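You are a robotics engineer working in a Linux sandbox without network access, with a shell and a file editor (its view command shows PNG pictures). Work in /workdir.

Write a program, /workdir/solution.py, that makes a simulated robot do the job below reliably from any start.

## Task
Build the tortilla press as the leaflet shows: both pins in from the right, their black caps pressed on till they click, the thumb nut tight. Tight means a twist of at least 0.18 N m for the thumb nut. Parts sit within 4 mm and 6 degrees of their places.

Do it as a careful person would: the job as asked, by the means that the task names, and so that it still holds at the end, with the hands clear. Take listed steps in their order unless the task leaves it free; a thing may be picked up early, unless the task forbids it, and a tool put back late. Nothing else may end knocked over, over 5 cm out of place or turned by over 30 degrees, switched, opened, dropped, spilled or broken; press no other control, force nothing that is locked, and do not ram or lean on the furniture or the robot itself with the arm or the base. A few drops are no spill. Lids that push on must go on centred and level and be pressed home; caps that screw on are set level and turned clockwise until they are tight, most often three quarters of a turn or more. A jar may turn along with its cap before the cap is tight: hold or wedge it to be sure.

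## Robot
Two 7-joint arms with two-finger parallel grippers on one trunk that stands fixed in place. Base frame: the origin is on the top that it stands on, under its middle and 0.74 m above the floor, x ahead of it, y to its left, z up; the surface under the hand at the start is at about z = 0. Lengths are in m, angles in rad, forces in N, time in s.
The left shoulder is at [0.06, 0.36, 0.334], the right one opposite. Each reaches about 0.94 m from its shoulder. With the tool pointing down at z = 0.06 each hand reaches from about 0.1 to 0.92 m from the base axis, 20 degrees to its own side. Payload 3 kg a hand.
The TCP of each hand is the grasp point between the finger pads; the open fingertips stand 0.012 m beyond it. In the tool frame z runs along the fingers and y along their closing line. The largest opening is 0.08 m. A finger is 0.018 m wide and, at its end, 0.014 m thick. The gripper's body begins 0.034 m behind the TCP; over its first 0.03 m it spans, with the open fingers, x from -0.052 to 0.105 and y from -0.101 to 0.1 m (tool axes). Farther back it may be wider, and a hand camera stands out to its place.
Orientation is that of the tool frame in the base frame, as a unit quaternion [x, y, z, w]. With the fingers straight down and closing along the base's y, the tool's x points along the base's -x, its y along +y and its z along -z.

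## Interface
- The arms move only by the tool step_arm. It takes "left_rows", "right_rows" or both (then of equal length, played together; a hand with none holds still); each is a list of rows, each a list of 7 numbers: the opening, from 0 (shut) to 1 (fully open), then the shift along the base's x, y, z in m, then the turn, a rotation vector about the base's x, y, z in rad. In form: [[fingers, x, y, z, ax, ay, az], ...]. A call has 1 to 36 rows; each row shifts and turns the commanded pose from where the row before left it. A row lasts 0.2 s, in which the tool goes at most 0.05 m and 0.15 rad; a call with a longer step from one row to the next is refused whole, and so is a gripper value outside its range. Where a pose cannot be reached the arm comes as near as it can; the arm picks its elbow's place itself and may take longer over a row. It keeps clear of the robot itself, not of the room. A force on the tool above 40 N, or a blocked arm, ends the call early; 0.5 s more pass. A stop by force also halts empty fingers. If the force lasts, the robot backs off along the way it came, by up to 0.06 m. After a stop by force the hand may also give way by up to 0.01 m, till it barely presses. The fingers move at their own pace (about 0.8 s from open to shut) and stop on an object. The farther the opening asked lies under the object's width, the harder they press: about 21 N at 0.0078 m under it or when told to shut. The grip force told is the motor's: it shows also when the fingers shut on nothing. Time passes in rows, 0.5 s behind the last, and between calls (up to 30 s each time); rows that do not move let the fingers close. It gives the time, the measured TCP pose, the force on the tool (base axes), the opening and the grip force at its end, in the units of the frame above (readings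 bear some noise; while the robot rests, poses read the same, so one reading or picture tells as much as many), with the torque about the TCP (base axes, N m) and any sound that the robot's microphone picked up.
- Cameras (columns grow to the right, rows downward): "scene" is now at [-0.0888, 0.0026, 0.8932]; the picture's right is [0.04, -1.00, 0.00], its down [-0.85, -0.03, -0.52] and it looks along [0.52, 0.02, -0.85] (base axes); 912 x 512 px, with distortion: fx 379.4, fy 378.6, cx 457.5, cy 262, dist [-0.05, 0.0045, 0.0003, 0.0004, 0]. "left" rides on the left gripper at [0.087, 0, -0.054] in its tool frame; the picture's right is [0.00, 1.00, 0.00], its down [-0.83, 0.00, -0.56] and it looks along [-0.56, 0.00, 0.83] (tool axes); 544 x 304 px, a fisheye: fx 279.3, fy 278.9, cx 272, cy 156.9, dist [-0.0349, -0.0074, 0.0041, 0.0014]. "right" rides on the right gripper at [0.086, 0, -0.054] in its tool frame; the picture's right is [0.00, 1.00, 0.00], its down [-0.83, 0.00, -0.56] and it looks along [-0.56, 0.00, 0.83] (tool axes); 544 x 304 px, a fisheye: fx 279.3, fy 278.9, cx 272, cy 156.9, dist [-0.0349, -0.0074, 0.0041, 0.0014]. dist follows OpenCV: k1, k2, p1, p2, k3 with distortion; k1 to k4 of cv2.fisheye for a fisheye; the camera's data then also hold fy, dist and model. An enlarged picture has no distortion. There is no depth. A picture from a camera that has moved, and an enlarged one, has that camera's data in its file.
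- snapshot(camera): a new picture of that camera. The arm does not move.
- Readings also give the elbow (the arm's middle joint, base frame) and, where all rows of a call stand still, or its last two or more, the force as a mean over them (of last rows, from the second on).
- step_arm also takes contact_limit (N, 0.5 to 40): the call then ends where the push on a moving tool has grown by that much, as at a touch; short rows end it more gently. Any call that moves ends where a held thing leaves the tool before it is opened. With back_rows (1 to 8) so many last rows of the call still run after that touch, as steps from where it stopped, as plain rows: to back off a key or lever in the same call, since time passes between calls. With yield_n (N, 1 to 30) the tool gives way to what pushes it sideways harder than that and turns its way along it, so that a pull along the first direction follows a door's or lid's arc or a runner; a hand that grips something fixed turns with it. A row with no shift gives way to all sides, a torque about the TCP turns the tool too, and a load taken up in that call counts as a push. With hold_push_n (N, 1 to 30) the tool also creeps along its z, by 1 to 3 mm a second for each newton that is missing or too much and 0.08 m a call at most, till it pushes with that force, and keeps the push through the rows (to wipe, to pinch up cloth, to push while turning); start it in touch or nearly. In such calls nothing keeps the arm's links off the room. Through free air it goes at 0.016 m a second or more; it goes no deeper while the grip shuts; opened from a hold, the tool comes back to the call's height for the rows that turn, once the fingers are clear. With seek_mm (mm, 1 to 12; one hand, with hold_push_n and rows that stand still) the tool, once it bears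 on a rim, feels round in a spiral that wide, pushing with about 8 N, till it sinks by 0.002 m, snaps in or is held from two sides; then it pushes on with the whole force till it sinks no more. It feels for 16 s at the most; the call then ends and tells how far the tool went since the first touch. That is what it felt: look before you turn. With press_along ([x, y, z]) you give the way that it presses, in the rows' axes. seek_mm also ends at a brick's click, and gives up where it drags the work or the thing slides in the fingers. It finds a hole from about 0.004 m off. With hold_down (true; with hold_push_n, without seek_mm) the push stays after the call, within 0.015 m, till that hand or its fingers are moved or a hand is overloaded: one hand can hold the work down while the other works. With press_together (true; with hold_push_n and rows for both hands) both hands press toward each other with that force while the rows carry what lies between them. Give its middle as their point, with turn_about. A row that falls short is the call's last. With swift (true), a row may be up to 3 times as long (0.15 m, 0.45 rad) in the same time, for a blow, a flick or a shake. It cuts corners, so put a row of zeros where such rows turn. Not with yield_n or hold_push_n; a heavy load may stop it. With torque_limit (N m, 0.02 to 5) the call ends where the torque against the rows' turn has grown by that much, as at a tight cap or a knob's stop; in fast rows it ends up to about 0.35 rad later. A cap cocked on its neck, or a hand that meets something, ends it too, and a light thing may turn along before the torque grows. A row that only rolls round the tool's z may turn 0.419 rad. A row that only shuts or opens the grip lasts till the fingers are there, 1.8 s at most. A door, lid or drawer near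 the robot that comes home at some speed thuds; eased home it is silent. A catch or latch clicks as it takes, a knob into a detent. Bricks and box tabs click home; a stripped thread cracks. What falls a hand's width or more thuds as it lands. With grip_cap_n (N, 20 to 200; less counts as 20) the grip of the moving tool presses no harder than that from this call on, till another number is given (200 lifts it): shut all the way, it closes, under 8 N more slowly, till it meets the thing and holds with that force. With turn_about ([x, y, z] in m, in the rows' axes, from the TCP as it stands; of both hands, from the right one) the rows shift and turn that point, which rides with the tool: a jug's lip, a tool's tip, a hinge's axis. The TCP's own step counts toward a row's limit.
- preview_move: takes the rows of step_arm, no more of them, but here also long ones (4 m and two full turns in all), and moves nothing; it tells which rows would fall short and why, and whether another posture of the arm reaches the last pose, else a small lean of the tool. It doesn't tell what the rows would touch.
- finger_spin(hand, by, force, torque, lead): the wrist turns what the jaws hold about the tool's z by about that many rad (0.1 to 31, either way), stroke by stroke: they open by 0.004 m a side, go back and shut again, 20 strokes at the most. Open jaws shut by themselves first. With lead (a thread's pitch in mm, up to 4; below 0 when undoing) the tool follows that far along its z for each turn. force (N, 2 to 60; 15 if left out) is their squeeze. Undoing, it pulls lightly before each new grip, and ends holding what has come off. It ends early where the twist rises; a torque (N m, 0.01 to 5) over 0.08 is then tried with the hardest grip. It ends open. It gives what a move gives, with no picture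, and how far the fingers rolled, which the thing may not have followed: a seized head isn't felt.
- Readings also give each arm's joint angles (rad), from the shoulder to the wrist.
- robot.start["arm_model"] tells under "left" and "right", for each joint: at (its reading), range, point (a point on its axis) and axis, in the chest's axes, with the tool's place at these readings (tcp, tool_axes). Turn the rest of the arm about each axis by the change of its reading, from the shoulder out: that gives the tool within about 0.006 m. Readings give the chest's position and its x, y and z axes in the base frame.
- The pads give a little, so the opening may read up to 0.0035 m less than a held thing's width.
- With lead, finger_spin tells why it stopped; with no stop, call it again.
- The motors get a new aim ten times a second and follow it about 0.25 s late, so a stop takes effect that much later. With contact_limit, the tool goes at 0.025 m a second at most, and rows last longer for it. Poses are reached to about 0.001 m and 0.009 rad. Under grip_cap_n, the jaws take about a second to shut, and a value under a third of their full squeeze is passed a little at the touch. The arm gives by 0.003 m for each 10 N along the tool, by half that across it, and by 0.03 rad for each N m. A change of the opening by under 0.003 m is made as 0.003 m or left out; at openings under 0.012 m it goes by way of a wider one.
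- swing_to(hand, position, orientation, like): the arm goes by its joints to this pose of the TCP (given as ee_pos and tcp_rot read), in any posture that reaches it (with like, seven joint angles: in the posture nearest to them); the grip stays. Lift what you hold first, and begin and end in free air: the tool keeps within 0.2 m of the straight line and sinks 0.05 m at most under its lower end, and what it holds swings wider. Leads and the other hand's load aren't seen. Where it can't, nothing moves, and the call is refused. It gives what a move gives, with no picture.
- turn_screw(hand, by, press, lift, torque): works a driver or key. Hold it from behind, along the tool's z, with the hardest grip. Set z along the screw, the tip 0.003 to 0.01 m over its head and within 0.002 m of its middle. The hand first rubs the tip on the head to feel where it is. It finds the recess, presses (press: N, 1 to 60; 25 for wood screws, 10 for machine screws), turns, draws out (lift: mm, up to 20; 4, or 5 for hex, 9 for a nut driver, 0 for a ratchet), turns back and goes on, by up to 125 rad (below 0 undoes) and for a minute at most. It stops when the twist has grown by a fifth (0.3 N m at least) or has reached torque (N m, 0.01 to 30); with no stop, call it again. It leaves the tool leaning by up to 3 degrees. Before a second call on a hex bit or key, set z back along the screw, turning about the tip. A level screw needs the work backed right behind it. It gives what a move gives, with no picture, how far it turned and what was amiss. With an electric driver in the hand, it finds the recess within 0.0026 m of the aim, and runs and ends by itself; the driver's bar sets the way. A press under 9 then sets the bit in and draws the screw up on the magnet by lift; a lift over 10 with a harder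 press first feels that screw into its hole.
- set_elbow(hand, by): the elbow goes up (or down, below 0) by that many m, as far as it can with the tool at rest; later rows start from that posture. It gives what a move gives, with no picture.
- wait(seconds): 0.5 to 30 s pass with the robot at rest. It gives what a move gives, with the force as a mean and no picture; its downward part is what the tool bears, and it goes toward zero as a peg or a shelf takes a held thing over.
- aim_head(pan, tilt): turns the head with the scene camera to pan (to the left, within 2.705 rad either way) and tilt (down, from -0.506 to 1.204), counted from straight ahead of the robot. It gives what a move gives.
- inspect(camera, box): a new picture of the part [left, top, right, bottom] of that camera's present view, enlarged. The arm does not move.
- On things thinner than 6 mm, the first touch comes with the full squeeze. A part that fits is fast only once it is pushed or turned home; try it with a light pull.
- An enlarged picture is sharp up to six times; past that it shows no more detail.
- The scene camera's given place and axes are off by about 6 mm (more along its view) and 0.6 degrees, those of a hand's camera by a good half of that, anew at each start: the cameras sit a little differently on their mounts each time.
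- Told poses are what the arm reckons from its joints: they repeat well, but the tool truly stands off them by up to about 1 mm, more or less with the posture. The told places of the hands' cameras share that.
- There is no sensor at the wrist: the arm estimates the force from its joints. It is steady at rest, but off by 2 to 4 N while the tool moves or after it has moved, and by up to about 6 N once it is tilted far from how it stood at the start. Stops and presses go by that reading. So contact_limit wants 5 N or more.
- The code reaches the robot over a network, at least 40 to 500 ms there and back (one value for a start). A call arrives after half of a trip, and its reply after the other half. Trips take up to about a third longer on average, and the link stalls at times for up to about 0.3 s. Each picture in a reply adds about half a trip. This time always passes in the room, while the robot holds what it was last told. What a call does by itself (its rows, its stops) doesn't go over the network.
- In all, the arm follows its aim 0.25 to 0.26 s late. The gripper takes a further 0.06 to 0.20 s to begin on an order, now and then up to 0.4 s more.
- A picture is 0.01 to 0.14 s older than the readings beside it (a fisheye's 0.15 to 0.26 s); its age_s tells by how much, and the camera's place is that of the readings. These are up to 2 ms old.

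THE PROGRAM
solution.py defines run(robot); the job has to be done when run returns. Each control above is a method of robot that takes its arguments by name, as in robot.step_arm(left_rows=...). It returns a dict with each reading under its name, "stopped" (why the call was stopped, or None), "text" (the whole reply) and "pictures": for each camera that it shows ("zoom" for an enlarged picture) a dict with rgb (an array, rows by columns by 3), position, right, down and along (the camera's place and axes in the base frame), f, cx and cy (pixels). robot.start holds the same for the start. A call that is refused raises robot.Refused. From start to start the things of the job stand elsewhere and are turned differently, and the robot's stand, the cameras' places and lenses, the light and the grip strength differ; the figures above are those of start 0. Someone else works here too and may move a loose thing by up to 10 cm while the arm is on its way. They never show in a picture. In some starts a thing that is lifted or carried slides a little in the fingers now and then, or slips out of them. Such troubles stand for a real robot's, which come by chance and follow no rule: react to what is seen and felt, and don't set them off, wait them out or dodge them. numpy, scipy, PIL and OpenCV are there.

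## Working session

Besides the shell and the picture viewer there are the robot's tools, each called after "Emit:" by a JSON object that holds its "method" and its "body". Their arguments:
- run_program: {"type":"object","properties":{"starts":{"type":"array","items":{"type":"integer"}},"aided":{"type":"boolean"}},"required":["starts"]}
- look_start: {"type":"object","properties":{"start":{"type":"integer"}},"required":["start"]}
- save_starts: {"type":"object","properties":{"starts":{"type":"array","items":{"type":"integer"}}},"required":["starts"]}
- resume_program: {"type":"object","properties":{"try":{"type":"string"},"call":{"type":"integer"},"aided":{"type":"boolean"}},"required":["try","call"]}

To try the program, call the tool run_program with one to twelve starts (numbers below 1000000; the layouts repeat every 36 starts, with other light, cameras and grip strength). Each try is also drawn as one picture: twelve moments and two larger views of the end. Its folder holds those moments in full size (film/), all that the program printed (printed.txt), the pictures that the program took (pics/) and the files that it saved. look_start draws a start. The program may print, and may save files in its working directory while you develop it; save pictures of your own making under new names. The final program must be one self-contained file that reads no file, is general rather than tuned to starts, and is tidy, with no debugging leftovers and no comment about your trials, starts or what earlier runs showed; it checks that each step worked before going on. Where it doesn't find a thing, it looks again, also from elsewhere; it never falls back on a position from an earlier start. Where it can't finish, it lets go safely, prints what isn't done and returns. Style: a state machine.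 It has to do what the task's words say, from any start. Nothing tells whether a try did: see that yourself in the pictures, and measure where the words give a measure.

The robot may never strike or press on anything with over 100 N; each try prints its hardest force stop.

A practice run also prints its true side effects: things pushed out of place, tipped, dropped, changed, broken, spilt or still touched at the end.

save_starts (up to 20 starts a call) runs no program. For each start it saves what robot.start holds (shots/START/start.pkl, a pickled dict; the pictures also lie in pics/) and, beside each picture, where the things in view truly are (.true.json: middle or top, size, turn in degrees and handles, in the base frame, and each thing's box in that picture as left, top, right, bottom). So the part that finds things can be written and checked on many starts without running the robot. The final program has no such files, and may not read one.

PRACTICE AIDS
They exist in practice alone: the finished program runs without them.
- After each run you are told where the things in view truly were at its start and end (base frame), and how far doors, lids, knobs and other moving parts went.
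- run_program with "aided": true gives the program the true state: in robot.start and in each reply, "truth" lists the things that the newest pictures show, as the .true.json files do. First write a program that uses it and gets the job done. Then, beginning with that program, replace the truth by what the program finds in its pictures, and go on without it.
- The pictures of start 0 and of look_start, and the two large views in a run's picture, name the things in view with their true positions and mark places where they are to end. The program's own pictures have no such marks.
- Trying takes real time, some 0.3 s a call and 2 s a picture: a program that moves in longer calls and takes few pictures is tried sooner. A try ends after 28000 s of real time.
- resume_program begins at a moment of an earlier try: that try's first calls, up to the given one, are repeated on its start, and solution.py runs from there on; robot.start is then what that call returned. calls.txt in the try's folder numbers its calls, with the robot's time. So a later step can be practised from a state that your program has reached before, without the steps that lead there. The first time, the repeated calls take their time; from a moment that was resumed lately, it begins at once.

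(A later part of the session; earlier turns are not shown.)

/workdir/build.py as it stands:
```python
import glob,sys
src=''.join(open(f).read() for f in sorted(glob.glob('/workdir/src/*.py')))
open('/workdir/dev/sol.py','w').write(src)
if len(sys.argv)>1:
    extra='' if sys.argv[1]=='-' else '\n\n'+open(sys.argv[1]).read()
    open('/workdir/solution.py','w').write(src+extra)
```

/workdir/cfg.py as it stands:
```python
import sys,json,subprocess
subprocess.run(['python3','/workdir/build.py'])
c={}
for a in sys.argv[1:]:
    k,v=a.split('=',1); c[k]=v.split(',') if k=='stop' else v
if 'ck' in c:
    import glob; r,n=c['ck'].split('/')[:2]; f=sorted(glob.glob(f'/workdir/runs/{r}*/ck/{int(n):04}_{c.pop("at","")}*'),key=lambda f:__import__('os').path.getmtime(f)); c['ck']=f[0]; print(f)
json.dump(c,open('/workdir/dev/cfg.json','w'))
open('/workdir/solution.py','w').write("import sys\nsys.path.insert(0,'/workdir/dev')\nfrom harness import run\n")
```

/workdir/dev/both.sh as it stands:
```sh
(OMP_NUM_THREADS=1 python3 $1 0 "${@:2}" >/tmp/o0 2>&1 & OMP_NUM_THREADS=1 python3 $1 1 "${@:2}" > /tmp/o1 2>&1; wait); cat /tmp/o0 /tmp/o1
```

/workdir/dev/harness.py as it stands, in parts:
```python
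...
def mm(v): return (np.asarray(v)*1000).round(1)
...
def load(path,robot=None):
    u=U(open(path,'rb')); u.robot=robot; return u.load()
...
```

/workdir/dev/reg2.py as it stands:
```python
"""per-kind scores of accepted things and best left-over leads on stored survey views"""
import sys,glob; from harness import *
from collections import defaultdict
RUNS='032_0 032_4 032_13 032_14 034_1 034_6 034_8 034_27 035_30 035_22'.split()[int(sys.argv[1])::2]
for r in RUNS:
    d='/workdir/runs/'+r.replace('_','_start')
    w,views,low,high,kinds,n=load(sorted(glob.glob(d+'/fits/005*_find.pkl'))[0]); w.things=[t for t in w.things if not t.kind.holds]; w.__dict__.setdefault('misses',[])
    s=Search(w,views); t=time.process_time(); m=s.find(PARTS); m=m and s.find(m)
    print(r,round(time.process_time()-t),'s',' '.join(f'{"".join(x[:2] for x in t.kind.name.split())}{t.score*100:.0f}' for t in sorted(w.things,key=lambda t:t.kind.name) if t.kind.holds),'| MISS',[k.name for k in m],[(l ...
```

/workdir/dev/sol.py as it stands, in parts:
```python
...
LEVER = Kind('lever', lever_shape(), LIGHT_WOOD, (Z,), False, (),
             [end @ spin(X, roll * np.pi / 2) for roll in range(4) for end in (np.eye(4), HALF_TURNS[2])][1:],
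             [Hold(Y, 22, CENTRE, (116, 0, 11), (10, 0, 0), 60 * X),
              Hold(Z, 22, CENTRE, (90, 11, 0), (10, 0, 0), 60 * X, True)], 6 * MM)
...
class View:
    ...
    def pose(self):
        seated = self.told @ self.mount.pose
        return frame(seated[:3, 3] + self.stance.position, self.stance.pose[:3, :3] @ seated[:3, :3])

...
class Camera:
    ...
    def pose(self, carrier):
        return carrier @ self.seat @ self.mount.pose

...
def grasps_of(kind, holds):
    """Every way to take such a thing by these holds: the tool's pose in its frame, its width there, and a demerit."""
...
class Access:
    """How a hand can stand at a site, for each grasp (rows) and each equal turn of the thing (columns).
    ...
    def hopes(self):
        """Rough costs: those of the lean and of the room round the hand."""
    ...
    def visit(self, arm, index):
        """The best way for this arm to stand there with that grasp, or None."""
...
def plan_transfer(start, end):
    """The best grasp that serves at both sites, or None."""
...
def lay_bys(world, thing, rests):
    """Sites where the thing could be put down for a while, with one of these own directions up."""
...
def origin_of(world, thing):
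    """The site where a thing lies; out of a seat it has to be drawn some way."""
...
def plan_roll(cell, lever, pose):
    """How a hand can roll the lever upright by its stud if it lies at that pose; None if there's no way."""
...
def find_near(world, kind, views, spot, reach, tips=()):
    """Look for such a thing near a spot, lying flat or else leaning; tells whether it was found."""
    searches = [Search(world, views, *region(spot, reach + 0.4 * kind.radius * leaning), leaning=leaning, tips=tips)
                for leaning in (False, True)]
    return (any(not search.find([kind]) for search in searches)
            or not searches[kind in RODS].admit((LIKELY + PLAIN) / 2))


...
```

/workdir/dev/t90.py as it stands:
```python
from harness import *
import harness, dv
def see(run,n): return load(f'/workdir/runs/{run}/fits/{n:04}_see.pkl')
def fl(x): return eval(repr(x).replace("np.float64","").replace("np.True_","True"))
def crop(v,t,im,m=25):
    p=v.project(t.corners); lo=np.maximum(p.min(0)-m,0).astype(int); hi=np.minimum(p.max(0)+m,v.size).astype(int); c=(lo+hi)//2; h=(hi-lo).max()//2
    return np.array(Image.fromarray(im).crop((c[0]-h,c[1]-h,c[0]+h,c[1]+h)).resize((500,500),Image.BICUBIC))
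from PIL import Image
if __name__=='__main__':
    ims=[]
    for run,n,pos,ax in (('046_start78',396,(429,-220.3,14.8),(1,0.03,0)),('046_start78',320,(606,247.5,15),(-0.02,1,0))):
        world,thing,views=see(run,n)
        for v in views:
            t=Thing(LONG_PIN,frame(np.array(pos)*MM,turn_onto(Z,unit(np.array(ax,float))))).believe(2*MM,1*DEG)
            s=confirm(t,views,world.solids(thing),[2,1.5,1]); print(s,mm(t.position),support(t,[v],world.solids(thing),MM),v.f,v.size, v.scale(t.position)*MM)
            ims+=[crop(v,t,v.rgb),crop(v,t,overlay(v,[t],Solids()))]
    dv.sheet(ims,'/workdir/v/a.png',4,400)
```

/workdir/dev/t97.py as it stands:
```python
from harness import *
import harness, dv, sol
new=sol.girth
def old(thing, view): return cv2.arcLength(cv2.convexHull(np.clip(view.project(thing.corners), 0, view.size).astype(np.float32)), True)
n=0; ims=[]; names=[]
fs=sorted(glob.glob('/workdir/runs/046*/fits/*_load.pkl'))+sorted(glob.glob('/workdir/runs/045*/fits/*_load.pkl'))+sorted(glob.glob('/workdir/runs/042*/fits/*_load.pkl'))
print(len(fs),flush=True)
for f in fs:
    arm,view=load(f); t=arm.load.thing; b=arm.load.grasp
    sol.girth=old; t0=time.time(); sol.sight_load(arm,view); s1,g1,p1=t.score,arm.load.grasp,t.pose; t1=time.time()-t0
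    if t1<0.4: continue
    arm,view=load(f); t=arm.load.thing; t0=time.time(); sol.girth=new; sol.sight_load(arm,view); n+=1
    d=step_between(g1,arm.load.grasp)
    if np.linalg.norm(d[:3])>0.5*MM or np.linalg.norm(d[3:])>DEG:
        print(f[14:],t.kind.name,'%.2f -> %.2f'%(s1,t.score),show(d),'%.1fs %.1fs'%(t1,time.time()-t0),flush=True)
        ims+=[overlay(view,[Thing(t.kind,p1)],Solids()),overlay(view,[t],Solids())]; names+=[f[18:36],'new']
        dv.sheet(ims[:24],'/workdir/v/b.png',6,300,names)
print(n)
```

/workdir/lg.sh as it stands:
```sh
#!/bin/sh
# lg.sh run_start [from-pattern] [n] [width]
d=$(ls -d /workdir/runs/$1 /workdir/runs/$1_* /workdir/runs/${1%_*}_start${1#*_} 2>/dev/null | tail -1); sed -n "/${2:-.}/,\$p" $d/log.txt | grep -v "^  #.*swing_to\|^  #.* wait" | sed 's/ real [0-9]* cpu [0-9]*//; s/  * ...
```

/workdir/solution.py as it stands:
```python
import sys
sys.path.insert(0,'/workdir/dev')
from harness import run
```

```bash
cd /workdir/dev; cat > t99.py <<'EOF'
from t90 import *
import harness, sol
job,_=load(glob.glob('/workdir/runs/046_start81/ck/0363_search*')[0])
lever=job.part; cell=job.cell; w=job.world
world,thing,views=see('046_start81',369); find_near(world,LEVER,views,thing.position,0.05); lever.pose=world.things[-1].pose
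grasps=grasps_of(LEVER,LEVER.holds); start=Access(cell,lever,origin_of(w,lever),grasps); print(np.isfinite(start.hopes).sum())
for arm in cell.arms:
    idx=np.argsort(start.hopes[:,0]+[g.cost for g in grasps])[:12]
    print(arm.name,[(grasps[i].family,(v:=start.visit(arm,i)) and round(v.cost,1)) for i in idx])
for s in lay_bys(w,lever,[-Y]):
    p=plan_roll(cell,lever,s.pose)
    print(mm(s.pose[:3,3]),s.pose[:3,0].round(1),p and round(p.cost,1), p and plan_transfer(start,Access(cell,lever,s,grasps)) is not None)
EOF
python3 t99.py
```

```text
4
left [((1, -1, 90, 1), None), ((1, 1, 270, 1), None), ((1, -1, 90, 0), None), ((1, 1, 270, 0), None), ((1, -1, 300, 1), None), ((1, -1, 300, 1), None), ((1, -1, 300, 1), None), ((1, -1, 300, 1), None), ((1, -1, 300, 1), None), ((1, -1, 300, 2), None), ((1, -1, 300, 2), None), ((1, -1, 300, 2), None)]
right [((1, -1, 90, 1), None), ((1, 1, 270, 1), None), ((1, -1, 90, 0), None), ((1, 1, 270, 0), None), ((1, -1, 300, 1), None), ((1, -1, 300, 1), None), ((1, -1, 300, 1), None), ((1, -1, 300, 1), None), ((1, -1, 300, 1), None), ((1, -1, 300, 2), None), ((1, -1, 300, 2), None), ((1, -1, 300, 2), None)]
[ 440. -200.   17.] [0.5 0.9 0. ] None None
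[ 440. -200.   17.] [0.2 1.  0. ] None None
[ 440. -200.   17.] [-0.2  1.   0. ] 4.6 False
[ 440. -200.   17.] [-0.5  0.9  0. ] None None
[ 440. -200.   17.] [-0.5 -0.9  0. ] 4.9 False
[ 440. -200.   17.] [-0.2 -1.   0. ] None None
[ 440. -200.   17.] [ 0.2 -1.   0. ] None None
[ 440. -165.   17.] [-0.8 -0.6  0. ] None None
[ 445. -280.   17.] [0.5 0.9 0. ] 2.3 False
[ 445. -280.   17.] [0.2 1.  0. ] 2.0 False
[ 445. -280.   17.] [-0.2  1.   0. ] None None
[ 445. -280.   17.] [-0.5  0.9  0. ] None None
[ 445. -280.   17.] [-0.5 -0.9  0. ] None None
[ 445. -280.   17.] [-0.2 -1.   0. ] None None
[ 445. -280.   17.] [ 0.2 -1.   0. ] None None
```

```bash
cd /workdir/dev; pkill -f t97.py; cat /tmp/t97.txt; time bash both.sh reg2.py 2>&1 | cut -c1-200 | tail -50
```

```text
1044
046_start78/fits/0421_load.pkl long pin 0.47 -> 0.61 [ 0.3 -0.3 10.6] [ 0. -1.  0.] 8.7s 9.0s
046_start78/fits/0432_load.pkl long pin 0.78 -> 0.78 [-0.5  0.1  3.5] [-0.   0.4 -0.1] 8.6s 12.4s
046_start79/fits/0308_load.pkl long pin 0.84 -> 0.84 [15.3 -0.3 15. ] [  0.  -29.5  -0.1] 13.0s 6.7s
046_start81/fits/0109_load.pkl short post 0.77 -> 0.81 [ 0.4 -0.  -0.6] [-0.  -0.2  0. ] 0.9s 1.2s
032_0 56 s bl92 ca89 ca75 do75 do73 le89 lopi97 pl84 regr87 shpi95 shpo82 shpo82 tapo117 tapo115 thnu93 | MISS [] []
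032_13 57 s bl92 ca84 ca80 do85 do80 le90 lopi97 pl87 regr88 shpi93 shpo87 shpo89 tapo113 tapo111 thnu92 | MISS [] []
034_1 55 s bl89 ca87 ca85 do85 do78 le90 lopi95 pl84 regr82 shpi95 shpo87 shpo85 tapo114 tapo114 thnu91 | MISS [] []
034_8 52 s bl94 ca87 ca88 do87 do78 le92 lopi91 pl80 regr87 shpi90 shpo86 tapo115 tapo113 thnu93 | MISS ['short post'] [('short post', 0.45, 710, -357, 32), ('short post', 0.51, 727, -364, 14), ('shor
035_30 58 s bl86 ca89 ca89 do84 le91 lopi95 pl86 regr86 shpi99 shpo89 shpo84 tapo114 tapo115 thnu92 | MISS ['dowel'] [('dowel', 0.32, 315, 203, 3), ('dowel', 0.35, 317, 178, 11), ('dowel', 0.65, 316, 
032_4 54 s bl89 ca86 ca88 do87 do74 le91 lopi92 pl79 regr89 shpi91 shpo84 shpo82 tapo113 tapo112 thnu93 | MISS [] []
032_14 58 s bl94 ca83 ca89 do82 do77 le91 lopi93 pl86 regr83 shpi94 shpo84 shpo83 tapo113 tapo113 thnu92 | MISS [] []
034_6 62 s bl82 ca89 ca86 do85 le92 lopi93 pl85 regr81 shpi93 shpo81 shpo80 tapo114 tapo114 thnu93 | MISS ['dowel'] [('dowel', 0.36, 206, 264, 24), ('dowel', 0.5, 232, 265, 54), ('dowel', 0.59, 209, 2
034_27 60 s ca88 ca69 do85 le90 lopi97 pl86 regr89 shpi99 shpo84 shpo79 tapo115 tapo114 thnu93 | MISS ['block', 'dowel'] [('block', 0.5, 231, 332, 7), ('block', 0.63, 236, 320, 13), ('dowel', 0.64, 29
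035_22 61 s bl94 ca93 ca92 le92 lopi88 pl90 regr89 shpi91 shpo89 tapo116 tapo113 thnu93 | MISS ['short post', 'dowel', 'dowel'] [('short post', 0.38, 529, -89, 31), ('dowel', 0.52, 233, 334, 18), ('do
real	4m59.987s
user	9m32.079s
sys	0m3.397s
```

```bash
cd /workdir/dev; cat both.sh; cat reg2.py; ls -lt /tmp/*.txt /tmp/*.out 2>/dev/null | head; grep -h "find " ../runs/034_start8/log.txt | head -8 | cut -c1-330; grep -h "find " ../runs/034_start27/log.txt | head -8 | cut -c1-330;  grep -h "find " ../runs/035_start22/log.txt | head -8 | cut -c1-330
```

```text
(OMP_NUM_THREADS=1 python3 $1 0 "${@:2}" >/tmp/o0 2>&1 & OMP_NUM_THREADS=1 python3 $1 1 "${@:2}" > /tmp/o1 2>&1; wait); cat /tmp/o0 /tmp/o1
"""per-kind scores of accepted things and best left-over leads on stored survey views"""
import sys,glob; from harness import *
from collections import defaultdict
RUNS='032_0 032_4 032_13 032_14 034_1 034_6 034_8 034_27 035_30 035_22'.split()[int(sys.argv[1])::2]
for r in RUNS:
    d='/workdir/runs/'+r.replace('_','_start')
    w,views,low,high,kinds,n=load(sorted(glob.glob(d+'/fits/005*_find.pkl'))[0]); w.things=[t for t in w.things if not t.kind.holds]; w.__dict__.setdefault('misses',[])
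    s=Search(w,views); t=time.process_time(); m=s.find(PARTS); m=m and s.find(m)
    print(r,round(time.process_time()-t),'s',' '.join(f'{"".join(x[:2] for x in t.kind.name.split())}{t.score*100:.0f}' for t in sorted(w.things,key=lambda t:t.kind.name) if t.kind.holds),'| MISS',[k.name for k in m],[(l.kind.name,round(float(l.score),2),*mm(l.position).round().astype(int).tolist()) for l in s.leads[-3:]],flush=True)
-rw-r--r-- 1 agent agent  397 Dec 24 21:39 /tmp/t97.txt
-rw-r--r-- 1 agent agent 1676 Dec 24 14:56 /tmp/reg_new.txt
-rw-r--r-- 1 agent agent 1673 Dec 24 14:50 /tmp/reg_old.txt
-rw-r--r-- 1 agent agent  371 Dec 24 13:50 /tmp/r1.txt
-rw-r--r-- 1 agent agent  409 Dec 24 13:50 /tmp/r2.txt
-rw-r--r-- 1 agent agent 3737 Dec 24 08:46 /tmp/a.txt
-rw-r--r-- 1 agent agent 3363 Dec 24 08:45 /tmp/b.txt
   find 3s leaflet 0.69 [288  17   0]  
   find 45s pin board 0.89 [490 284   0] | post board 0.76 [ 490 -227    0]  
   find 185s long pin 0.73 [620 288  22] | short pin 0.78 [565 256  22] | tall post 1.15 [ 571 -196   68] | tall post 1.13 [ 571 -136   68] | plate 0.80 [ 388 -317   17] | lever 0.88 [500 290  17] | block 0.94 [435 254  13] | red grip 0.87 [408 153  22] | thumb nut 0.93 [275 442   6] | short post 0.86 [ 483 -140   39] | cap 0.87
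   find 20s  MISSING ['short post'] leads short post 0.61 [ 731 -366   11] short post 0.55 [ 727 -364   14] short post 0.54 [ 710 -357   31]
   find 1s short post 0.79 [ 729 -365   12]  
   find 2s  MISSING ['short post'] leads short post 0.35 [ 573 -259   40] short post 0.31 [ 571 -197   42] short post 0.30 [ 571 -138   41]
   find 4s  MISSING ['short post'] leads short post 0.35 [ 573 -259   40] short post 0.31 [ 571 -197   42] short post 0.30 [ 571 -138   41]
   find 1s  MISSING ['short post'] leads short post 0.35 [ 573 -259   40] short post 0.31 [ 571 -197   42] short post 0.30 [ 571 -138   41]
   find 1s leaflet 0.70 [296  21   0]  
   find 46s pin board 0.91 [489 284   0] | post board 0.81 [ 500 -243    0]  
   find 194s long pin 0.78 [620 289  22] | short pin 0.83 [564 257  23] | tall post 1.15 [ 583 -219   67] | tall post 1.14 [ 587 -159   67] | plate 0.86 [ 407 -328   16] | lever 0.87 [500 290  17] | red grip 0.90 [435 260  22] | thumb nut 0.93 [405 446   6] | short post 0.84 [ 648 -348   38] | short post 0.75 [649 -87  33] | cap
   find 12s  MISSING ['block', 'dowel'] leads dowel 0.67 [299 282  19] block 0.63 [236 320  13] block 0.50 [231 332   7]
   find 0s dowel 0.78 [301 280  19]  
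   find 1s block 0.81 [233 320   7]  
   find 0s block 0.82 [248 325   7]  
   find 0s block 0.81 [269 348   7]  
   find 3s leaflet 0.70 [298  22   0]  
   find 33s pin board 0.88 [489 284   0] | post board 0.79 [ 483 -234    0]  
   find 114s long pin 0.73 [620 288  23] | short pin 0.77 [564 256  23] | tall post 1.16 [ 565 -207   67] | tall post 1.13 [ 567 -147   67] | plate 0.90 [ 422 -231   16] | lever 0.88 [500 290  17] | block 0.94 [435 254  13] | red grip 0.89 [336 349  21] | thumb nut 0.93 [353 450   6] | short post 0.89 [ 634 -149   39] | cap 0.93
   find 18s  MISSING ['short post', 'dowel', 'dowel'] leads dowel 0.63 [293 290  18] dowel 0.45 [369 239  22] dowel 0.41 [370 189  25]
   find 0s dowel 0.69 [295 288  19]  
   find 0s  MISSING ['dowel'] leads dowel 0.35 [368 240  24] dowel 0.35 [369 239  22] dowel 0.33 [369 189  24]
   find 0s  MISSING ['dowel'] leads dowel 0.35 [368 240  24] dowel 0.35 [369 239  22] dowel 0.33 [369 189  24]
   find 0s  MISSING ['dowel'] leads dowel 0.35 [368 240  24] dowel 0.35 [369 239  22] dowel 0.33 [369 189  24]
```

```bash
cd /workdir; cut -c1-170 /tmp/reg_new.txt; cp -r src src_047; python3 cfg.py keep=1 86.mid=10,5 87.mid=10,11 88.mid=9,10 89.mid=5,11 90.mid=10,14 91.mid=4,13 92.mid=0,2,6 93.mid=7,12,9; cat dev/cfg.json; cat solution.py; ls halt 2>/dev/null
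```

```text
032_0 51 s bl92 ca89 ca75 do75 do73 le84 lopi79 pl84 regr87 shpi77 shpo83 shpo82 tapo117 tapo115 thnu93 | MISS [] []
032_13 51 s bl92 ca84 ca80 do85 do80 le86 lopi73 pl87 regr88 shpi74 shpo87 shpo89 tapo113 tapo111 thnu92 | MISS [] []
034_1 55 s bl89 ca87 ca85 do85 do78 le87 lopi73 pl84 regr82 shpi76 shpo87 shpo85 tapo114 tapo114 thnu91 | MISS [] []
034_8 60 s bl94 ca87 ca88 do87 do78 le88 lopi73 pl80 regr87 shpi78 shpo86 tapo115 tapo113 thnu93 | MISS ['short post'] [('short post', 0.45, 710, -357, 32), ('short post'
035_30 55 s bl86 ca89 ca89 do84 le84 lopi73 pl86 regr86 shpi83 shpo89 shpo84 tapo114 tapo115 thnu92 | MISS ['dowel'] [('dowel', 0.32, 315, 203, 3), ('dowel', 0.35, 317, 1
032_4 51 s bl89 ca86 ca88 do87 do74 le88 lopi71 pl79 regr89 shpi75 shpo84 shpo82 tapo113 tapo112 thnu93 | MISS [] []
032_14 55 s bl94 ca83 ca89 do82 do77 le87 lopi74 pl86 regr83 shpi77 shpo84 shpo83 tapo113 tapo113 thnu92 | MISS [] []
034_6 55 s bl82 ca89 ca86 do85 le87 lopi72 pl85 regr81 shpi77 shpo81 shpo80 tapo114 tapo114 thnu93 | MISS ['dowel'] [('dowel', 0.36, 206, 264, 24), ('dowel', 0.5, 232, 26
034_27 61 s ca88 ca69 do85 le87 lopi78 pl86 regr89 shpi83 shpo84 shpo79 tapo115 tapo114 thnu93 | MISS ['block', 'dowel'] [('block', 0.5, 231, 332, 7), ('block', 0.63, 236
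035_22 63 s bl94 ca93 ca92 le88 lopi73 pl90 regr89 shpi77 shpo89 tapo116 tapo113 thnu93 | MISS ['short post', 'dowel', 'dowel'] [('short post', 0.38, 529, -89, 31), ('dow
{"keep": "1", "86.mid": "10,5", "87.mid": "10,11", "88.mid": "9,10", "89.mid": "5,11", "90.mid": "10,14", "91.mid": "4,13", "92.mid": "0,2,6", "93.mid": "7,12,9"}import sys
sys.path.insert(0,'/workdir/dev')
from harness import run
```

Emit:
{"method": "run_program", "body": {"starts": [86,87,88,89,90,91,92,93]}}

```text
start 86: the program ran to its end; ended at 1259 s after 686 calls; force stops 0; side effects: none; picture: runs/047_start86/film.png
truly, at the start (base frame, m): short post middle [0.537, -0.347, 0.029], turned 96.0 degrees; tall post middle [0.579, -0.193, 0.058], turned 96.0 degrees; short post middle [0.456, -0.107, 0.029], turned -111.0 degrees; tall post middle [0.573, -0.134, 0.058], turned 96.0 degrees; press plate middle [0.441, -0.237, 0.027], turned 96.0 degrees; dowel middle [0.333, 0.191, 0.024], turned 8.0 degrees; dowel middle [0.414, 0.174, 0.024], turned -143.0 degrees; pressure block middle [0.435, 0.254, 0.013], turned 90.0 degrees; press lever middle [0.5, 0.29, 0.038], turned -180.0 degrees; red grip middle [0.231, 0.3, 0.015], turned 73.0 degrees; long pin middle [0.62, 0.288, 0.022], turned 80.0 degrees; short pin middle [0.565, 0.256, 0.022], turned 87.0 degrees; thumb nut middle [0.372, 0.404, 0.012], turned 50.0 degrees; pin cap middle [0.611, -0.349, 0.015], turned -78.0 degrees; pin cap middle [0.659, -0.217, 0.015], turned -156.0 degrees; pin board middle [0.49, 0.284, 0.012], turned 90.0 degrees
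truly, at the end (base frame, m): short post middle [0.582, -0.044, 0.037], turned 90.0 degrees; tall post middle [0.382, 0.001, 0.064], turned 90.0 degrees; short post middle [0.582, 0.092, 0.037], turned -90.0 degrees; tall post middle [0.382, 0.048, 0.064], turned 90.0 degrees; press plate middle [0.504, 0.023, 0.053], turned 90.0 degrees; dowel middle [0.488, -0.016, 0.076], turned 59.0 degrees; dowel middle [0.488, 0.061, 0.076], turned -127.0 degrees; pressure block middle [0.488, 0.023, 0.081], turned 90.0 degrees; press lever middle [0.486, 0.025, 0.12], turned 90.0 degrees; red grip middle [0.588, 0.025, 0.125], turned -177.0 degrees; long pin middle [0.582, 0.023, 0.042], turned 84.0 degrees; short pin middle [0.382, 0.025, 0.099], turned 12.0 degrees; thumb nut middle [0.589, 0.025, 0.146], turned -101.0 degrees; pin cap middle [0.382, -0.02, 0.099], turned -180.0 degrees; pin cap middle [0.582, -0.067, 0.042], turned 0.0 degrees; pin board middle [0.49, 0.284, 0.012], turned 90.0 degrees
Trouble: injected long pin
The long pin is not seen in its place
Trouble: the left arm was stopped on its way: stopped (left hand): the held thing left the tool; the commanded pose is now the measured one
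built 15

start 87: the program ran to its end; ended at 1454 s after 824 calls; force stops 0; side effects: none; picture: runs/047_start87/film.png
truly, at the start (base frame, m): short post middle [0.712, -0.259, 0.013], turned 101.0 degrees; tall post middle [0.57, -0.196, 0.058], turned 90.0 degrees; short post middle [0.65, -0.138, 0.029], turned -2.0 degrees; tall post middle [0.57, -0.136, 0.058], turned 90.0 degrees; press plate middle [0.417, -0.241, 0.027], turned 166.0 degrees; dowel middle [0.338, 0.247, 0.024], turned 134.0 degrees; dowel middle [0.366, 0.161, 0.024], turned -141.0 degrees; pressure block middle [0.268, 0.32, 0.007], turned -88.0 degrees; press lever middle [0.5, 0.29, 0.038], turned -180.0 degrees; red grip middle [0.422, 0.284, 0.021], turned -17.0 degrees; long pin middle [0.62, 0.288, 0.022], turned 67.0 degrees; short pin middle [0.565, 0.256, 0.022], turned 84.0 degrees; thumb nut middle [0.236, 0.422, 0.006], turned 2.0 degrees; pin cap middle [0.646, -0.198, 0.015], turned -129.0 degrees; pin cap middle [0.648, -0.079, 0.009], turned 0.0 degrees; post board middle [0.49, -0.226, 0.013], turned 90.0 degrees
truly, at the end (base frame, m): short post middle [0.582, -0.044, 0.037], turned -90.0 degrees; tall post middle [0.382, 0.001, 0.064], turned 90.0 degrees; short post middle [0.582, 0.092, 0.037], turned 90.0 degrees; tall post middle [0.382, 0.048, 0.064], turned 90.0 degrees; press plate middle [0.504, 0.023, 0.053], turned 90.0 degrees; dowel middle [0.488, -0.015, 0.076], turned -15.0 degrees; dowel middle [0.488, 0.061, 0.076], turned -153.0 degrees; pressure block middle [0.489, 0.023, 0.081], turned -90.0 degrees; press lever middle [0.486, 0.025, 0.12], turned 89.0 degrees; red grip middle [0.589, 0.024, 0.125],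 turned -38.0 degrees; long pin middle [0.582, 0.023, 0.042], turned 84.0 degrees; short pin middle [0.382, 0.025, 0.099], turned 4.0 degrees; thumb nut middle [0.589, 0.024, 0.146], turned 151.0 degrees; pin cap middle [0.382, -0.019, 0.099], turned 0.0 degrees; pin cap middle [0.582, -0.067, 0.042], turned -180.0 degrees; pin board middle [0.49, 0.284, 0.012], turned 90.0 degrees
Trouble: injected lever
The lever is not seen in its place
Trouble: injected short pin
built 15

start 88: the program ran to its end; ended at 1416 s after 751 calls; force stops 0; side effects: none; picture: runs/047_start88/film.png
truly, at the start (base frame, m): short post middle [0.611, -0.328, 0.03], turned -42.0 degrees; tall post middle [0.581, -0.19, 0.058], turned 87.0 degrees; short post middle [0.51, -0.32, 0.029], turned -3.0 degrees; tall post middle [0.584, -0.13, 0.058], turned 87.0 degrees; press plate middle [0.412, -0.154, 0.027], turned 88.0 degrees; dowel middle [0.211, 0.25, 0.018], turned 165.0 degrees; dowel middle [0.389, 0.162, 0.024], turned -121.0 degrees; pressure block middle [0.449, 0.24, 0.013], turned -75.0 degrees; press lever middle [0.5, 0.29, 0.038], turned -180.0 degrees; red grip middle [0.351, 0.313, 0.021], turned 73.0 degrees; long pin middle [0.62, 0.288, 0.022], turned 84.0 degrees; short pin middle [0.565, 0.256, 0.022], turned 88.0 degrees; thumb nut middle [0.344, 0.411, 0.012], turned 162.0 degrees; pin cap middle [0.642, -0.197, 0.015], turned 102.0 degrees; pin cap middle [0.645, -0.107, 0.015], turned 101.0 degrees; pin board middle [0.49, 0.284, 0.012], turned 90.0 degrees
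truly, at the end (base frame, m): short post middle [0.582, -0.044, 0.037], turned -89.0 degrees; tall post middle [0.382, 0.0, 0.064], turned 90.0 degrees; short post middle [0.582, 0.092, 0.037], turned 90.0 degrees; tall post middle [0.382, 0.047, 0.064], turned 90.0 degrees; press plate middle [0.504, 0.023, 0.053], turned 90.0 degrees; dowel middle [0.488, -0.015, 0.076], turned 161.0 degrees; dowel middle [0.488, 0.061, 0.076], turned 169.0 degrees; pressure block middle [0.488, 0.023, 0.081], turned -90.0 degrees; press lever middle [0.486, 0.025, 0.12], turned 90.0 degrees; red grip middle [0.589, 0.024, 0.125], turned -63.0 degrees; long pin middle [0.581, 0.023, 0.042], turned 87.0 degrees; short pin middle [0.382, 0.024, 0.099], turned 5.0 degrees; thumb nut middle [0.588, 0.024, 0.146], turned -5.0 degrees; pin cap middle [0.582, -0.067, 0.042], turned -180.0 degrees; pin cap middle [0.382, -0.021, 0.099], turned -180.0 degrees; pin board middle [0.49, 0.285, 0.012], turned 90.0 degrees
Trouble: injected pressure block
The pressure block is not seen in its place
Trouble: injected lever
built 15

start 89: the program ran to its end; ended at 1254 s after 697 calls; force stops 0; side effects: none; picture: runs/047_start89/film.png
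truly, at the start (base frame, m): short post middle [0.637, -0.256, 0.019], turned 94.0 degrees; tall post middle [0.581, -0.183, 0.058], turned 92.0 degrees; short post middle [0.526, -0.323, 0.029], turned 116.0 degrees; tall post middle [0.579, -0.123, 0.058], turned 92.0 degrees; press plate middle [0.442, -0.219, 0.027], turned 92.0 degrees; dowel middle [0.208, 0.31, 0.018], turned -169.0 degrees; dowel middle [0.392, 0.203, 0.024], turned -17.0 degrees; pressure block middle [0.435, 0.254, 0.013], turned 90.0 degrees; press lever middle [0.5, 0.258, 0.038], turned -8.0 degrees; red grip middle [0.356, 0.284, 0.021], turned 123.0 degrees; long pin middle [0.62, 0.288, 0.022], turned 77.0 degrees; short pin middle [0.565, 0.256, 0.022], turned 87.0 degrees; thumb nut middle [0.317, 0.398, 0.01], turned -97.0 degrees; pin cap middle [0.662, -0.29, 0.015], turned 73.0 degrees; pin cap middle [0.655, -0.11, 0.015], turned -115.0 degrees; post board middle [0.502, -0.217, 0.013], turned 92.0 degrees
truly, at the end (base frame, m): short post middle [0.582, 0.091, 0.037], turned -90.0 degrees; tall post middle [0.382, 0.001, 0.064], turned 90.0 degrees; short post middle [0.582, -0.045, 0.037], turned 90.0 degrees; tall post middle [0.382, 0.048, 0.064], turned 90.0 degrees; press plate middle [0.504, 0.023, 0.053], turned 90.0 degrees; dowel middle [0.488, -0.015, 0.076], turned 73.0 degrees; dowel middle [0.488, 0.061, 0.076], turned -18.0 degrees; pressure block middle [0.488, 0.022, 0.081], turned 90.0 degrees; press lever middle [0.486, 0.023, 0.12], turned 90.0 degrees; red grip middle [0.588, 0.023, 0.125], turned 107.0 degrees; long pin middle [0.581, 0.022, 0.042], turned 0.0 degrees; short pin middle [0.382, 0.023, 0.099], turned 4.0 degrees; thumb nut middle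 [0.588, 0.022, 0.146], turned 66.0 degrees; pin cap middle [0.581, -0.068, 0.042], turned 180.0 degrees; pin cap middle [0.382, -0.022, 0.099], turned -1.0 degrees; pin board middle [0.489, 0.284, 0.012], turned 90.0 degrees
Trouble: injected long pin
The long pin is not seen in its place
Trouble: injected short pin
built 15

start 90: the program ran to its end; ended at 1951 s after 1052 calls; force stops 0; side effects: none; picture: runs/047_start90/film.png
truly, at the start (base frame, m): short post middle [0.556, -0.152, 0.029], turned -57.0 degrees; tall post middle [0.612, -0.196, 0.058], turned 89.0 degrees; short post middle [0.663, -0.116, 0.029], turned -176.0 degrees; tall post middle [0.613, -0.136, 0.058], turned 89.0 degrees; press plate middle [0.428, -0.316, 0.027], turned -19.0 degrees; dowel middle [0.382, 0.167, 0.024], turned 18.0 degrees; dowel middle [0.379, 0.225, 0.024], turned 149.0 degrees; pressure block middle [0.337, 0.295, 0.011], turned -12.0 degrees; press lever middle [0.55, 0.29, 0.038], turned 180.0 degrees; red grip middle [0.437, 0.28, 0.021], turned 53.0 degrees; long pin middle [0.67, 0.288, 0.022], turned 72.0 degrees; short pin middle [0.615, 0.256, 0.022], turned 85.0 degrees; thumb nut middle [0.369, 0.451, 0.006], turned -6.0 degrees; pin cap middle [0.673, -0.321, 0.015], turned -114.0 degrees; pin cap middle [0.67, -0.264, 0.015], turned -115.0 degrees; press base middle [0.53, 0.024, 0.016], turned 90.0 degrees
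truly, at the end (base frame, m): short post middle [0.632, -0.044, 0.037], turned -90.0 degrees; tall post middle [0.432, 0.001, 0.064], turned 90.0 degrees; short post middle [0.632, 0.092, 0.037], turned -90.0 degrees; tall post middle [0.432, 0.048, 0.064], turned 90.0 degrees; press plate middle [0.554, 0.023, 0.053], turned 90.0 degrees; dowel middle [0.538, 0.061, 0.076], turned 3.0 degrees; dowel middle [0.538, -0.015, 0.076], turned 119.0 degrees; pressure block middle [0.539, 0.023, 0.081], turned 90.0 degrees; press lever middle [0.536, 0.025, 0.12], turned 89.0 degrees; red grip middle [0.638, 0.024, 0.125], turned 23.0 degrees; long pin middle [0.632, 0.022, 0.042], turned 86.0 degrees; short pin middle [0.432, 0.025, 0.099], turned 4.0 degrees; thumb nut middle [0.638, 0.023, 0.146], turned -109.0 degrees; pin cap middle [0.631, -0.068, 0.042], turned 0.0 degrees; pin cap middle [0.432, -0.02, 0.099], turned 180.0 degrees; pin board middle [0.54, 0.284, 0.012], turned 90.0 degrees
Trouble: the cap of the long pin is not where it was
Trouble: injected lever
The lever is not seen in its place
Trouble: the lever is not to be found
Trouble: injected thumb nut
built 15

start 91: the program ran to its end; ended at 1927 s after 998 calls; force stops 0; side effects: none; picture: runs/047_start91/film.png
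truly, at the start (base frame, m): short post middle [0.482, -0.171, 0.029], turned 117.0 degrees; tall post middle [0.579, -0.194, 0.058], turned 93.0 degrees; short post middle [0.654, -0.296, 0.029], turned -96.0 degrees; tall post middle [0.576, -0.134, 0.058], turned 93.0 degrees; press plate middle [0.391, -0.319, 0.027], turned -60.0 degrees; dowel middle [0.316, 0.172, 0.018], turned 58.0 degrees; dowel middle [0.357, 0.366, 0.024], turned -128.0 degrees; pressure block middle [0.435, 0.254, 0.013], turned 90.0 degrees; press lever middle [0.5, 0.29, 0.038], turned -180.0 degrees; red grip middle [0.207, 0.314, 0.015], turned -67.0 degrees; long pin middle [0.62, 0.288, 0.022], turned 67.0 degrees; short pin middle [0.565, 0.256, 0.022], turned 84.0 degrees; thumb nut middle [0.262, 0.405, 0.006], turned -99.0 degrees; pin cap middle [0.646, -0.154, 0.015], turned -42.0 degrees; pin cap middle [0.63, -0.112, 0.015], turned 27.0 degrees; press base middle [0.48, 0.024, 0.016], turned 90.0 degrees
truly, at the end (base frame, m): short post middle [0.582, 0.092, 0.037], turned 90.0 degrees; tall post middle [0.382, 0.0, 0.064], turned 90.0 degrees; short post middle [0.582, -0.044, 0.037], turned -90.0 degrees; tall post middle [0.382, 0.048, 0.064], turned 90.0 degrees; press plate middle [0.504, 0.023, 0.053], turned 90.0 degrees; dowel middle [0.488, 0.061, 0.076], turned 9.0 degrees; dowel middle [0.488, -0.015, 0.076], turned 54.0 degrees; pressure block middle [0.487, 0.022, 0.081], turned -90.0 degrees; press lever middle [0.486, 0.024, 0.12], turned 90.0 degrees; red grip middle [0.531, 0.061, 0.065], turned -55.0 degrees; long pin middle [0.582, 0.023, 0.042], turned 94.0 degrees; short pin middle [0.383, 0.025, 0.099], turned 87.0 degrees; thumb nut middle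 [0.262, 0.405, 0.006], turned -99.0 degrees; pin cap middle [0.582, -0.067, 0.042], turned -180.0 degrees; pin cap middle [0.383, -0.02, 0.099], turned 180.0 degrees; pin board middle [0.49, 0.284, 0.012], turned 90.0 degrees
Trouble: injected plate
Trouble: the cap of the short pin is not where it was
Trouble: injected red grip
Trouble: the red grip is not to be found
Trouble: the red grip is not to be found
Trouble: the red grip is not to be found
built 13

start 92: the program ran to its end; ended at 1619 s after 779 calls; force stops 0; side effects: none; picture: runs/047_start92/film.png
truly, at the start (base frame, m): short post middle [0.603, -0.117, 0.029], turned 36.0 degrees; tall post middle [0.574, -0.2, 0.058], turned 101.0 degrees; short post middle [0.642, -0.317, 0.029], turned -25.0 degrees; tall post middle [0.562, -0.142, 0.058], turned 101.0 degrees; press plate middle [0.438, -0.356, 0.027], turned 94.0 degrees; dowel middle [0.356, 0.352, 0.024], turned -109.0 degrees; dowel middle [0.379, 0.163, 0.024], turned 111.0 degrees; pressure block middle [0.435, 0.254, 0.013], turned 90.0 degrees; press lever middle [0.5, 0.29, 0.038], turned -180.0 degrees; red grip middle [0.346, 0.276, 0.021], turned -18.0 degrees; long pin middle [0.62, 0.288, 0.022], turned 77.0 degrees; short pin middle [0.565, 0.256, 0.022], turned 87.0 degrees; thumb nut middle [0.314, 0.373, 0.009], turned -178.0 degrees; pin cap middle [0.635, -0.243, 0.015], turned 133.0 degrees; pin cap middle [0.653, -0.169, 0.015], turned -85.0 degrees; pin board middle [0.49, 0.284, 0.012], turned 90.0 degrees
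truly, at the end (base frame, m): short post middle [0.582, 0.092, 0.037], turned 89.0 degrees; tall post middle [0.381, 0.001, 0.064], turned 90.0 degrees; short post middle [0.581, -0.044, 0.037], turned 90.0 degrees; tall post middle [0.381, 0.048, 0.064], turned 90.0 degrees; press plate middle [0.502, 0.024, 0.053], turned 89.0 degrees; dowel middle [0.486, -0.014, 0.076], turned 75.0 degrees; dowel middle [0.487, 0.062, 0.076], turned 125.0 degrees; pressure block middle [0.486, 0.024, 0.081], turned -90.0 degrees; press lever middle [0.484, 0.025, 0.12], turned 89.0 degrees; red grip middle [0.587, 0.024, 0.125], turned -27.0 degrees; long pin middle [0.581, 0.023, 0.042], turned 155.0 degrees; short pin middle [0.381, 0.026, 0.099], turned 4.0 degrees; thumb nut middle [0.587, 0.024, 0.146], turned -20.0 degrees; pin cap middle [0.58, -0.067, 0.042], turned 0.0 degrees; pin cap middle [0.381, -0.019, 0.099], turned 0.0 degrees; pin board middle [0.49, 0.284, 0.012], turned 90.0 degrees
Trouble: injected left tall post
Trouble: injected left short post
Trouble: the cap of the long pin is not where it was
Trouble: injected cap of the long pin
The cap of the long pin is not seen in its place
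Trouble: the cap of the long pin is not where it was
built 15

start 93: the program ran to its end; ended at 1964 s after 945 calls; force stops 0; side effects: press pivot cap on the floor; picture: runs/047_start93/film.png
truly, at the start (base frame, m): short post middle [0.631, -0.127, 0.029], turned -9.0 degrees; tall post middle [0.569, -0.183, 0.058], turned 91.0 degrees; short post middle [0.577, -0.365, 0.023], turned -4.0 degrees; tall post middle [0.568, -0.123, 0.058], turned 91.0 degrees; press plate middle [0.393, -0.359, 0.026], turned 100.0 degrees; dowel middle [0.37, 0.189, 0.025], turned 90.0 degrees; dowel middle [0.442, 0.169, 0.024], turned -155.0 degrees; pressure block middle [0.331, 0.27, 0.013], turned -93.0 degrees; press lever middle [0.5, 0.29, 0.038], turned 180.0 degrees; red grip middle [0.394, 0.146, 0.021], turned 143.0 degrees; long pin middle [0.62, 0.288, 0.022], turned 85.0 degrees; short pin middle [0.565, 0.256, 0.022], turned 89.0 degrees; thumb nut middle [0.322, 0.388, 0.011], turned 0.0 degrees; pin cap middle [0.654, -0.292, 0.015], turned -135.0 degrees; pin cap middle [0.616, -0.178, 0.015], turned -21.0 degrees; pin board middle [0.49, 0.284, 0.012], turned 90.0 degrees
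truly, at the end (base frame, m): short post middle [0.583, 0.091, 0.037], turned 90.0 degrees; tall post middle [0.382, 0.0, 0.064], turned 90.0 degrees; short post middle [0.582, -0.045, 0.037], turned 90.0 degrees; tall post middle [0.382, 0.047, 0.064], turned 90.0 degrees; press plate middle [0.505, 0.023, 0.053], turned 90.0 degrees; dowel middle [0.488, -0.015, 0.076], turned 62.0 degrees; dowel middle [0.489, 0.061, 0.076], turned -172.0 degrees; pressure block middle [0.489, 0.023, 0.081], turned -90.0 degrees; press lever middle [0.485, 0.024, 0.12], turned 91.0 degrees; red grip middle [0.394, 0.146, 0.021], turned 143.0 degrees; long pin middle [0.583, 0.022, 0.042], turned 92.0 degrees; short pin middle [0.382, 0.022, 0.099], turned 91.0 degrees; thumb nut middle [0.322, 0.388, 0.011], turned 0.0 degrees; pin cap middle [0.583, -0.068, 0.042], turned 0.0 degrees; pin cap middle [0.406, -0.446, -0.731], turned 22.0 degrees; pin board middle [0.49, 0.284, 0.012], turned 90.0 degrees
Trouble: injected left dowel
The left dowel is not seen in its place
Trouble: swing_to was refused: it found no way there; nothing moved
Trouble: injected cap of the short pin
Trouble: the cap of the short pin is not to be found
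Trouble: the cap of the short pin is not to be found
Trouble: the cap of the short pin is not to be found
built 12
```

```bash
cd /workdir; grep -h "INJECT" runs/047*/log.txt; ./lg.sh 047_91 "INJECT drop red" 40 210
```

```text
INJECT drop long pin [598.5 231.9  82.9]
INJECT drop lever [492.3  42.  172.7]
INJECT drop short pin [527.  207.2 101.4]
INJECT drop pressure block [489.7  43.7 148.9]
INJECT drop lever [518.6 160.9 139.7]
INJECT drop long pin [599.1 235.   83.4]
INJECT drop short pin [432.5 133.1 130.3]
INJECT drop lever [545.7  48.8 173. ]
INJECT drop thumb nut [584.5 286.5 118.1]
INJECT drop plate [ 480.4 -251.5   94.4]
INJECT drop red grip [560.4  73.2 174.4]
INJECT drop left tall post [461.5 -14.1 133.1]
INJECT drop left short post [607.6 -82.8  84.6]
INJECT drop cap of the long pin [ 571.4 -104.6   88. ]
INJECT drop left dowel [485.2  77.5 147.3]
INJECT drop cap of the short pin [473.6 -74.6  97.6]
INJECT drop red grip [560.4 73.2 174.4]
 #481 t866 l 1r [0. 0. 0.] -> [560.2 75.4 185.5] F[1.1 0.3 -0.1] w37.1 
 heard: thud
 #482 t867 l 1r [0. 0. 0.] -> [560.2 75.4 185.5] F[1. 0.3 -0.1] w0.0 G24 
PRINT Trouble: injected red grip
== #482 recover [red grip]
== #482 search [red grip]
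 resight red grip False 0.71 d [0. 0. 0.] [0. 0. 0.] at [560.3 73.6 67.6] [-0.04 -0.09 1. ]
 find 0s MISSING ['red grip'] leads
 find 0s MISSING ['red grip'] leads
 find 0s MISSING ['red grip'] leads
 find 0s MISSING ['red grip'] leads
 find 0s MISSING ['red grip'] leads
 find 0s MISSING ['red grip'] leads
 find 0s MISSING ['red grip'] leads
 find 0s MISSING ['red grip'] leads
 find 0s MISSING ['red grip'] leads
 find 0s MISSING ['red grip'] leads
 find 1s MISSING ['red grip'] leads
 find 0s MISSING ['red grip'] leads
 find 0s MISSING ['red grip'] leads
 find 1s MISSING ['red grip'] leads
 find 0s MISSING ['red grip'] leads
 find 0s MISSING ['red grip'] leads
 find 0s MISSING ['red grip'] leads
 find 0s MISSING ['red grip'] leads
 find 0s MISSING ['red grip'] leads
 find 0s MISSING ['red grip'] leads
 find 0s MISSING ['red grip'] leads
 find 0s MISSING ['red grip'] leads
 find 0s MISSING ['red grip'] leads
 find 0s MISSING ['red grip'] leads
 find 0s MISSING ['red grip'] leads
 find 0s MISSING ['red grip'] leads
 find 0s MISSING ['red grip'] leads
 find 0s MISSING ['red grip'] leads
 find 0s MISSING ['red grip'] leads
 find 0s MISSING ['red grip'] leads
 find 0s MISSING ['red grip'] leads
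PRINT Trouble: the red grip is not to be found
```

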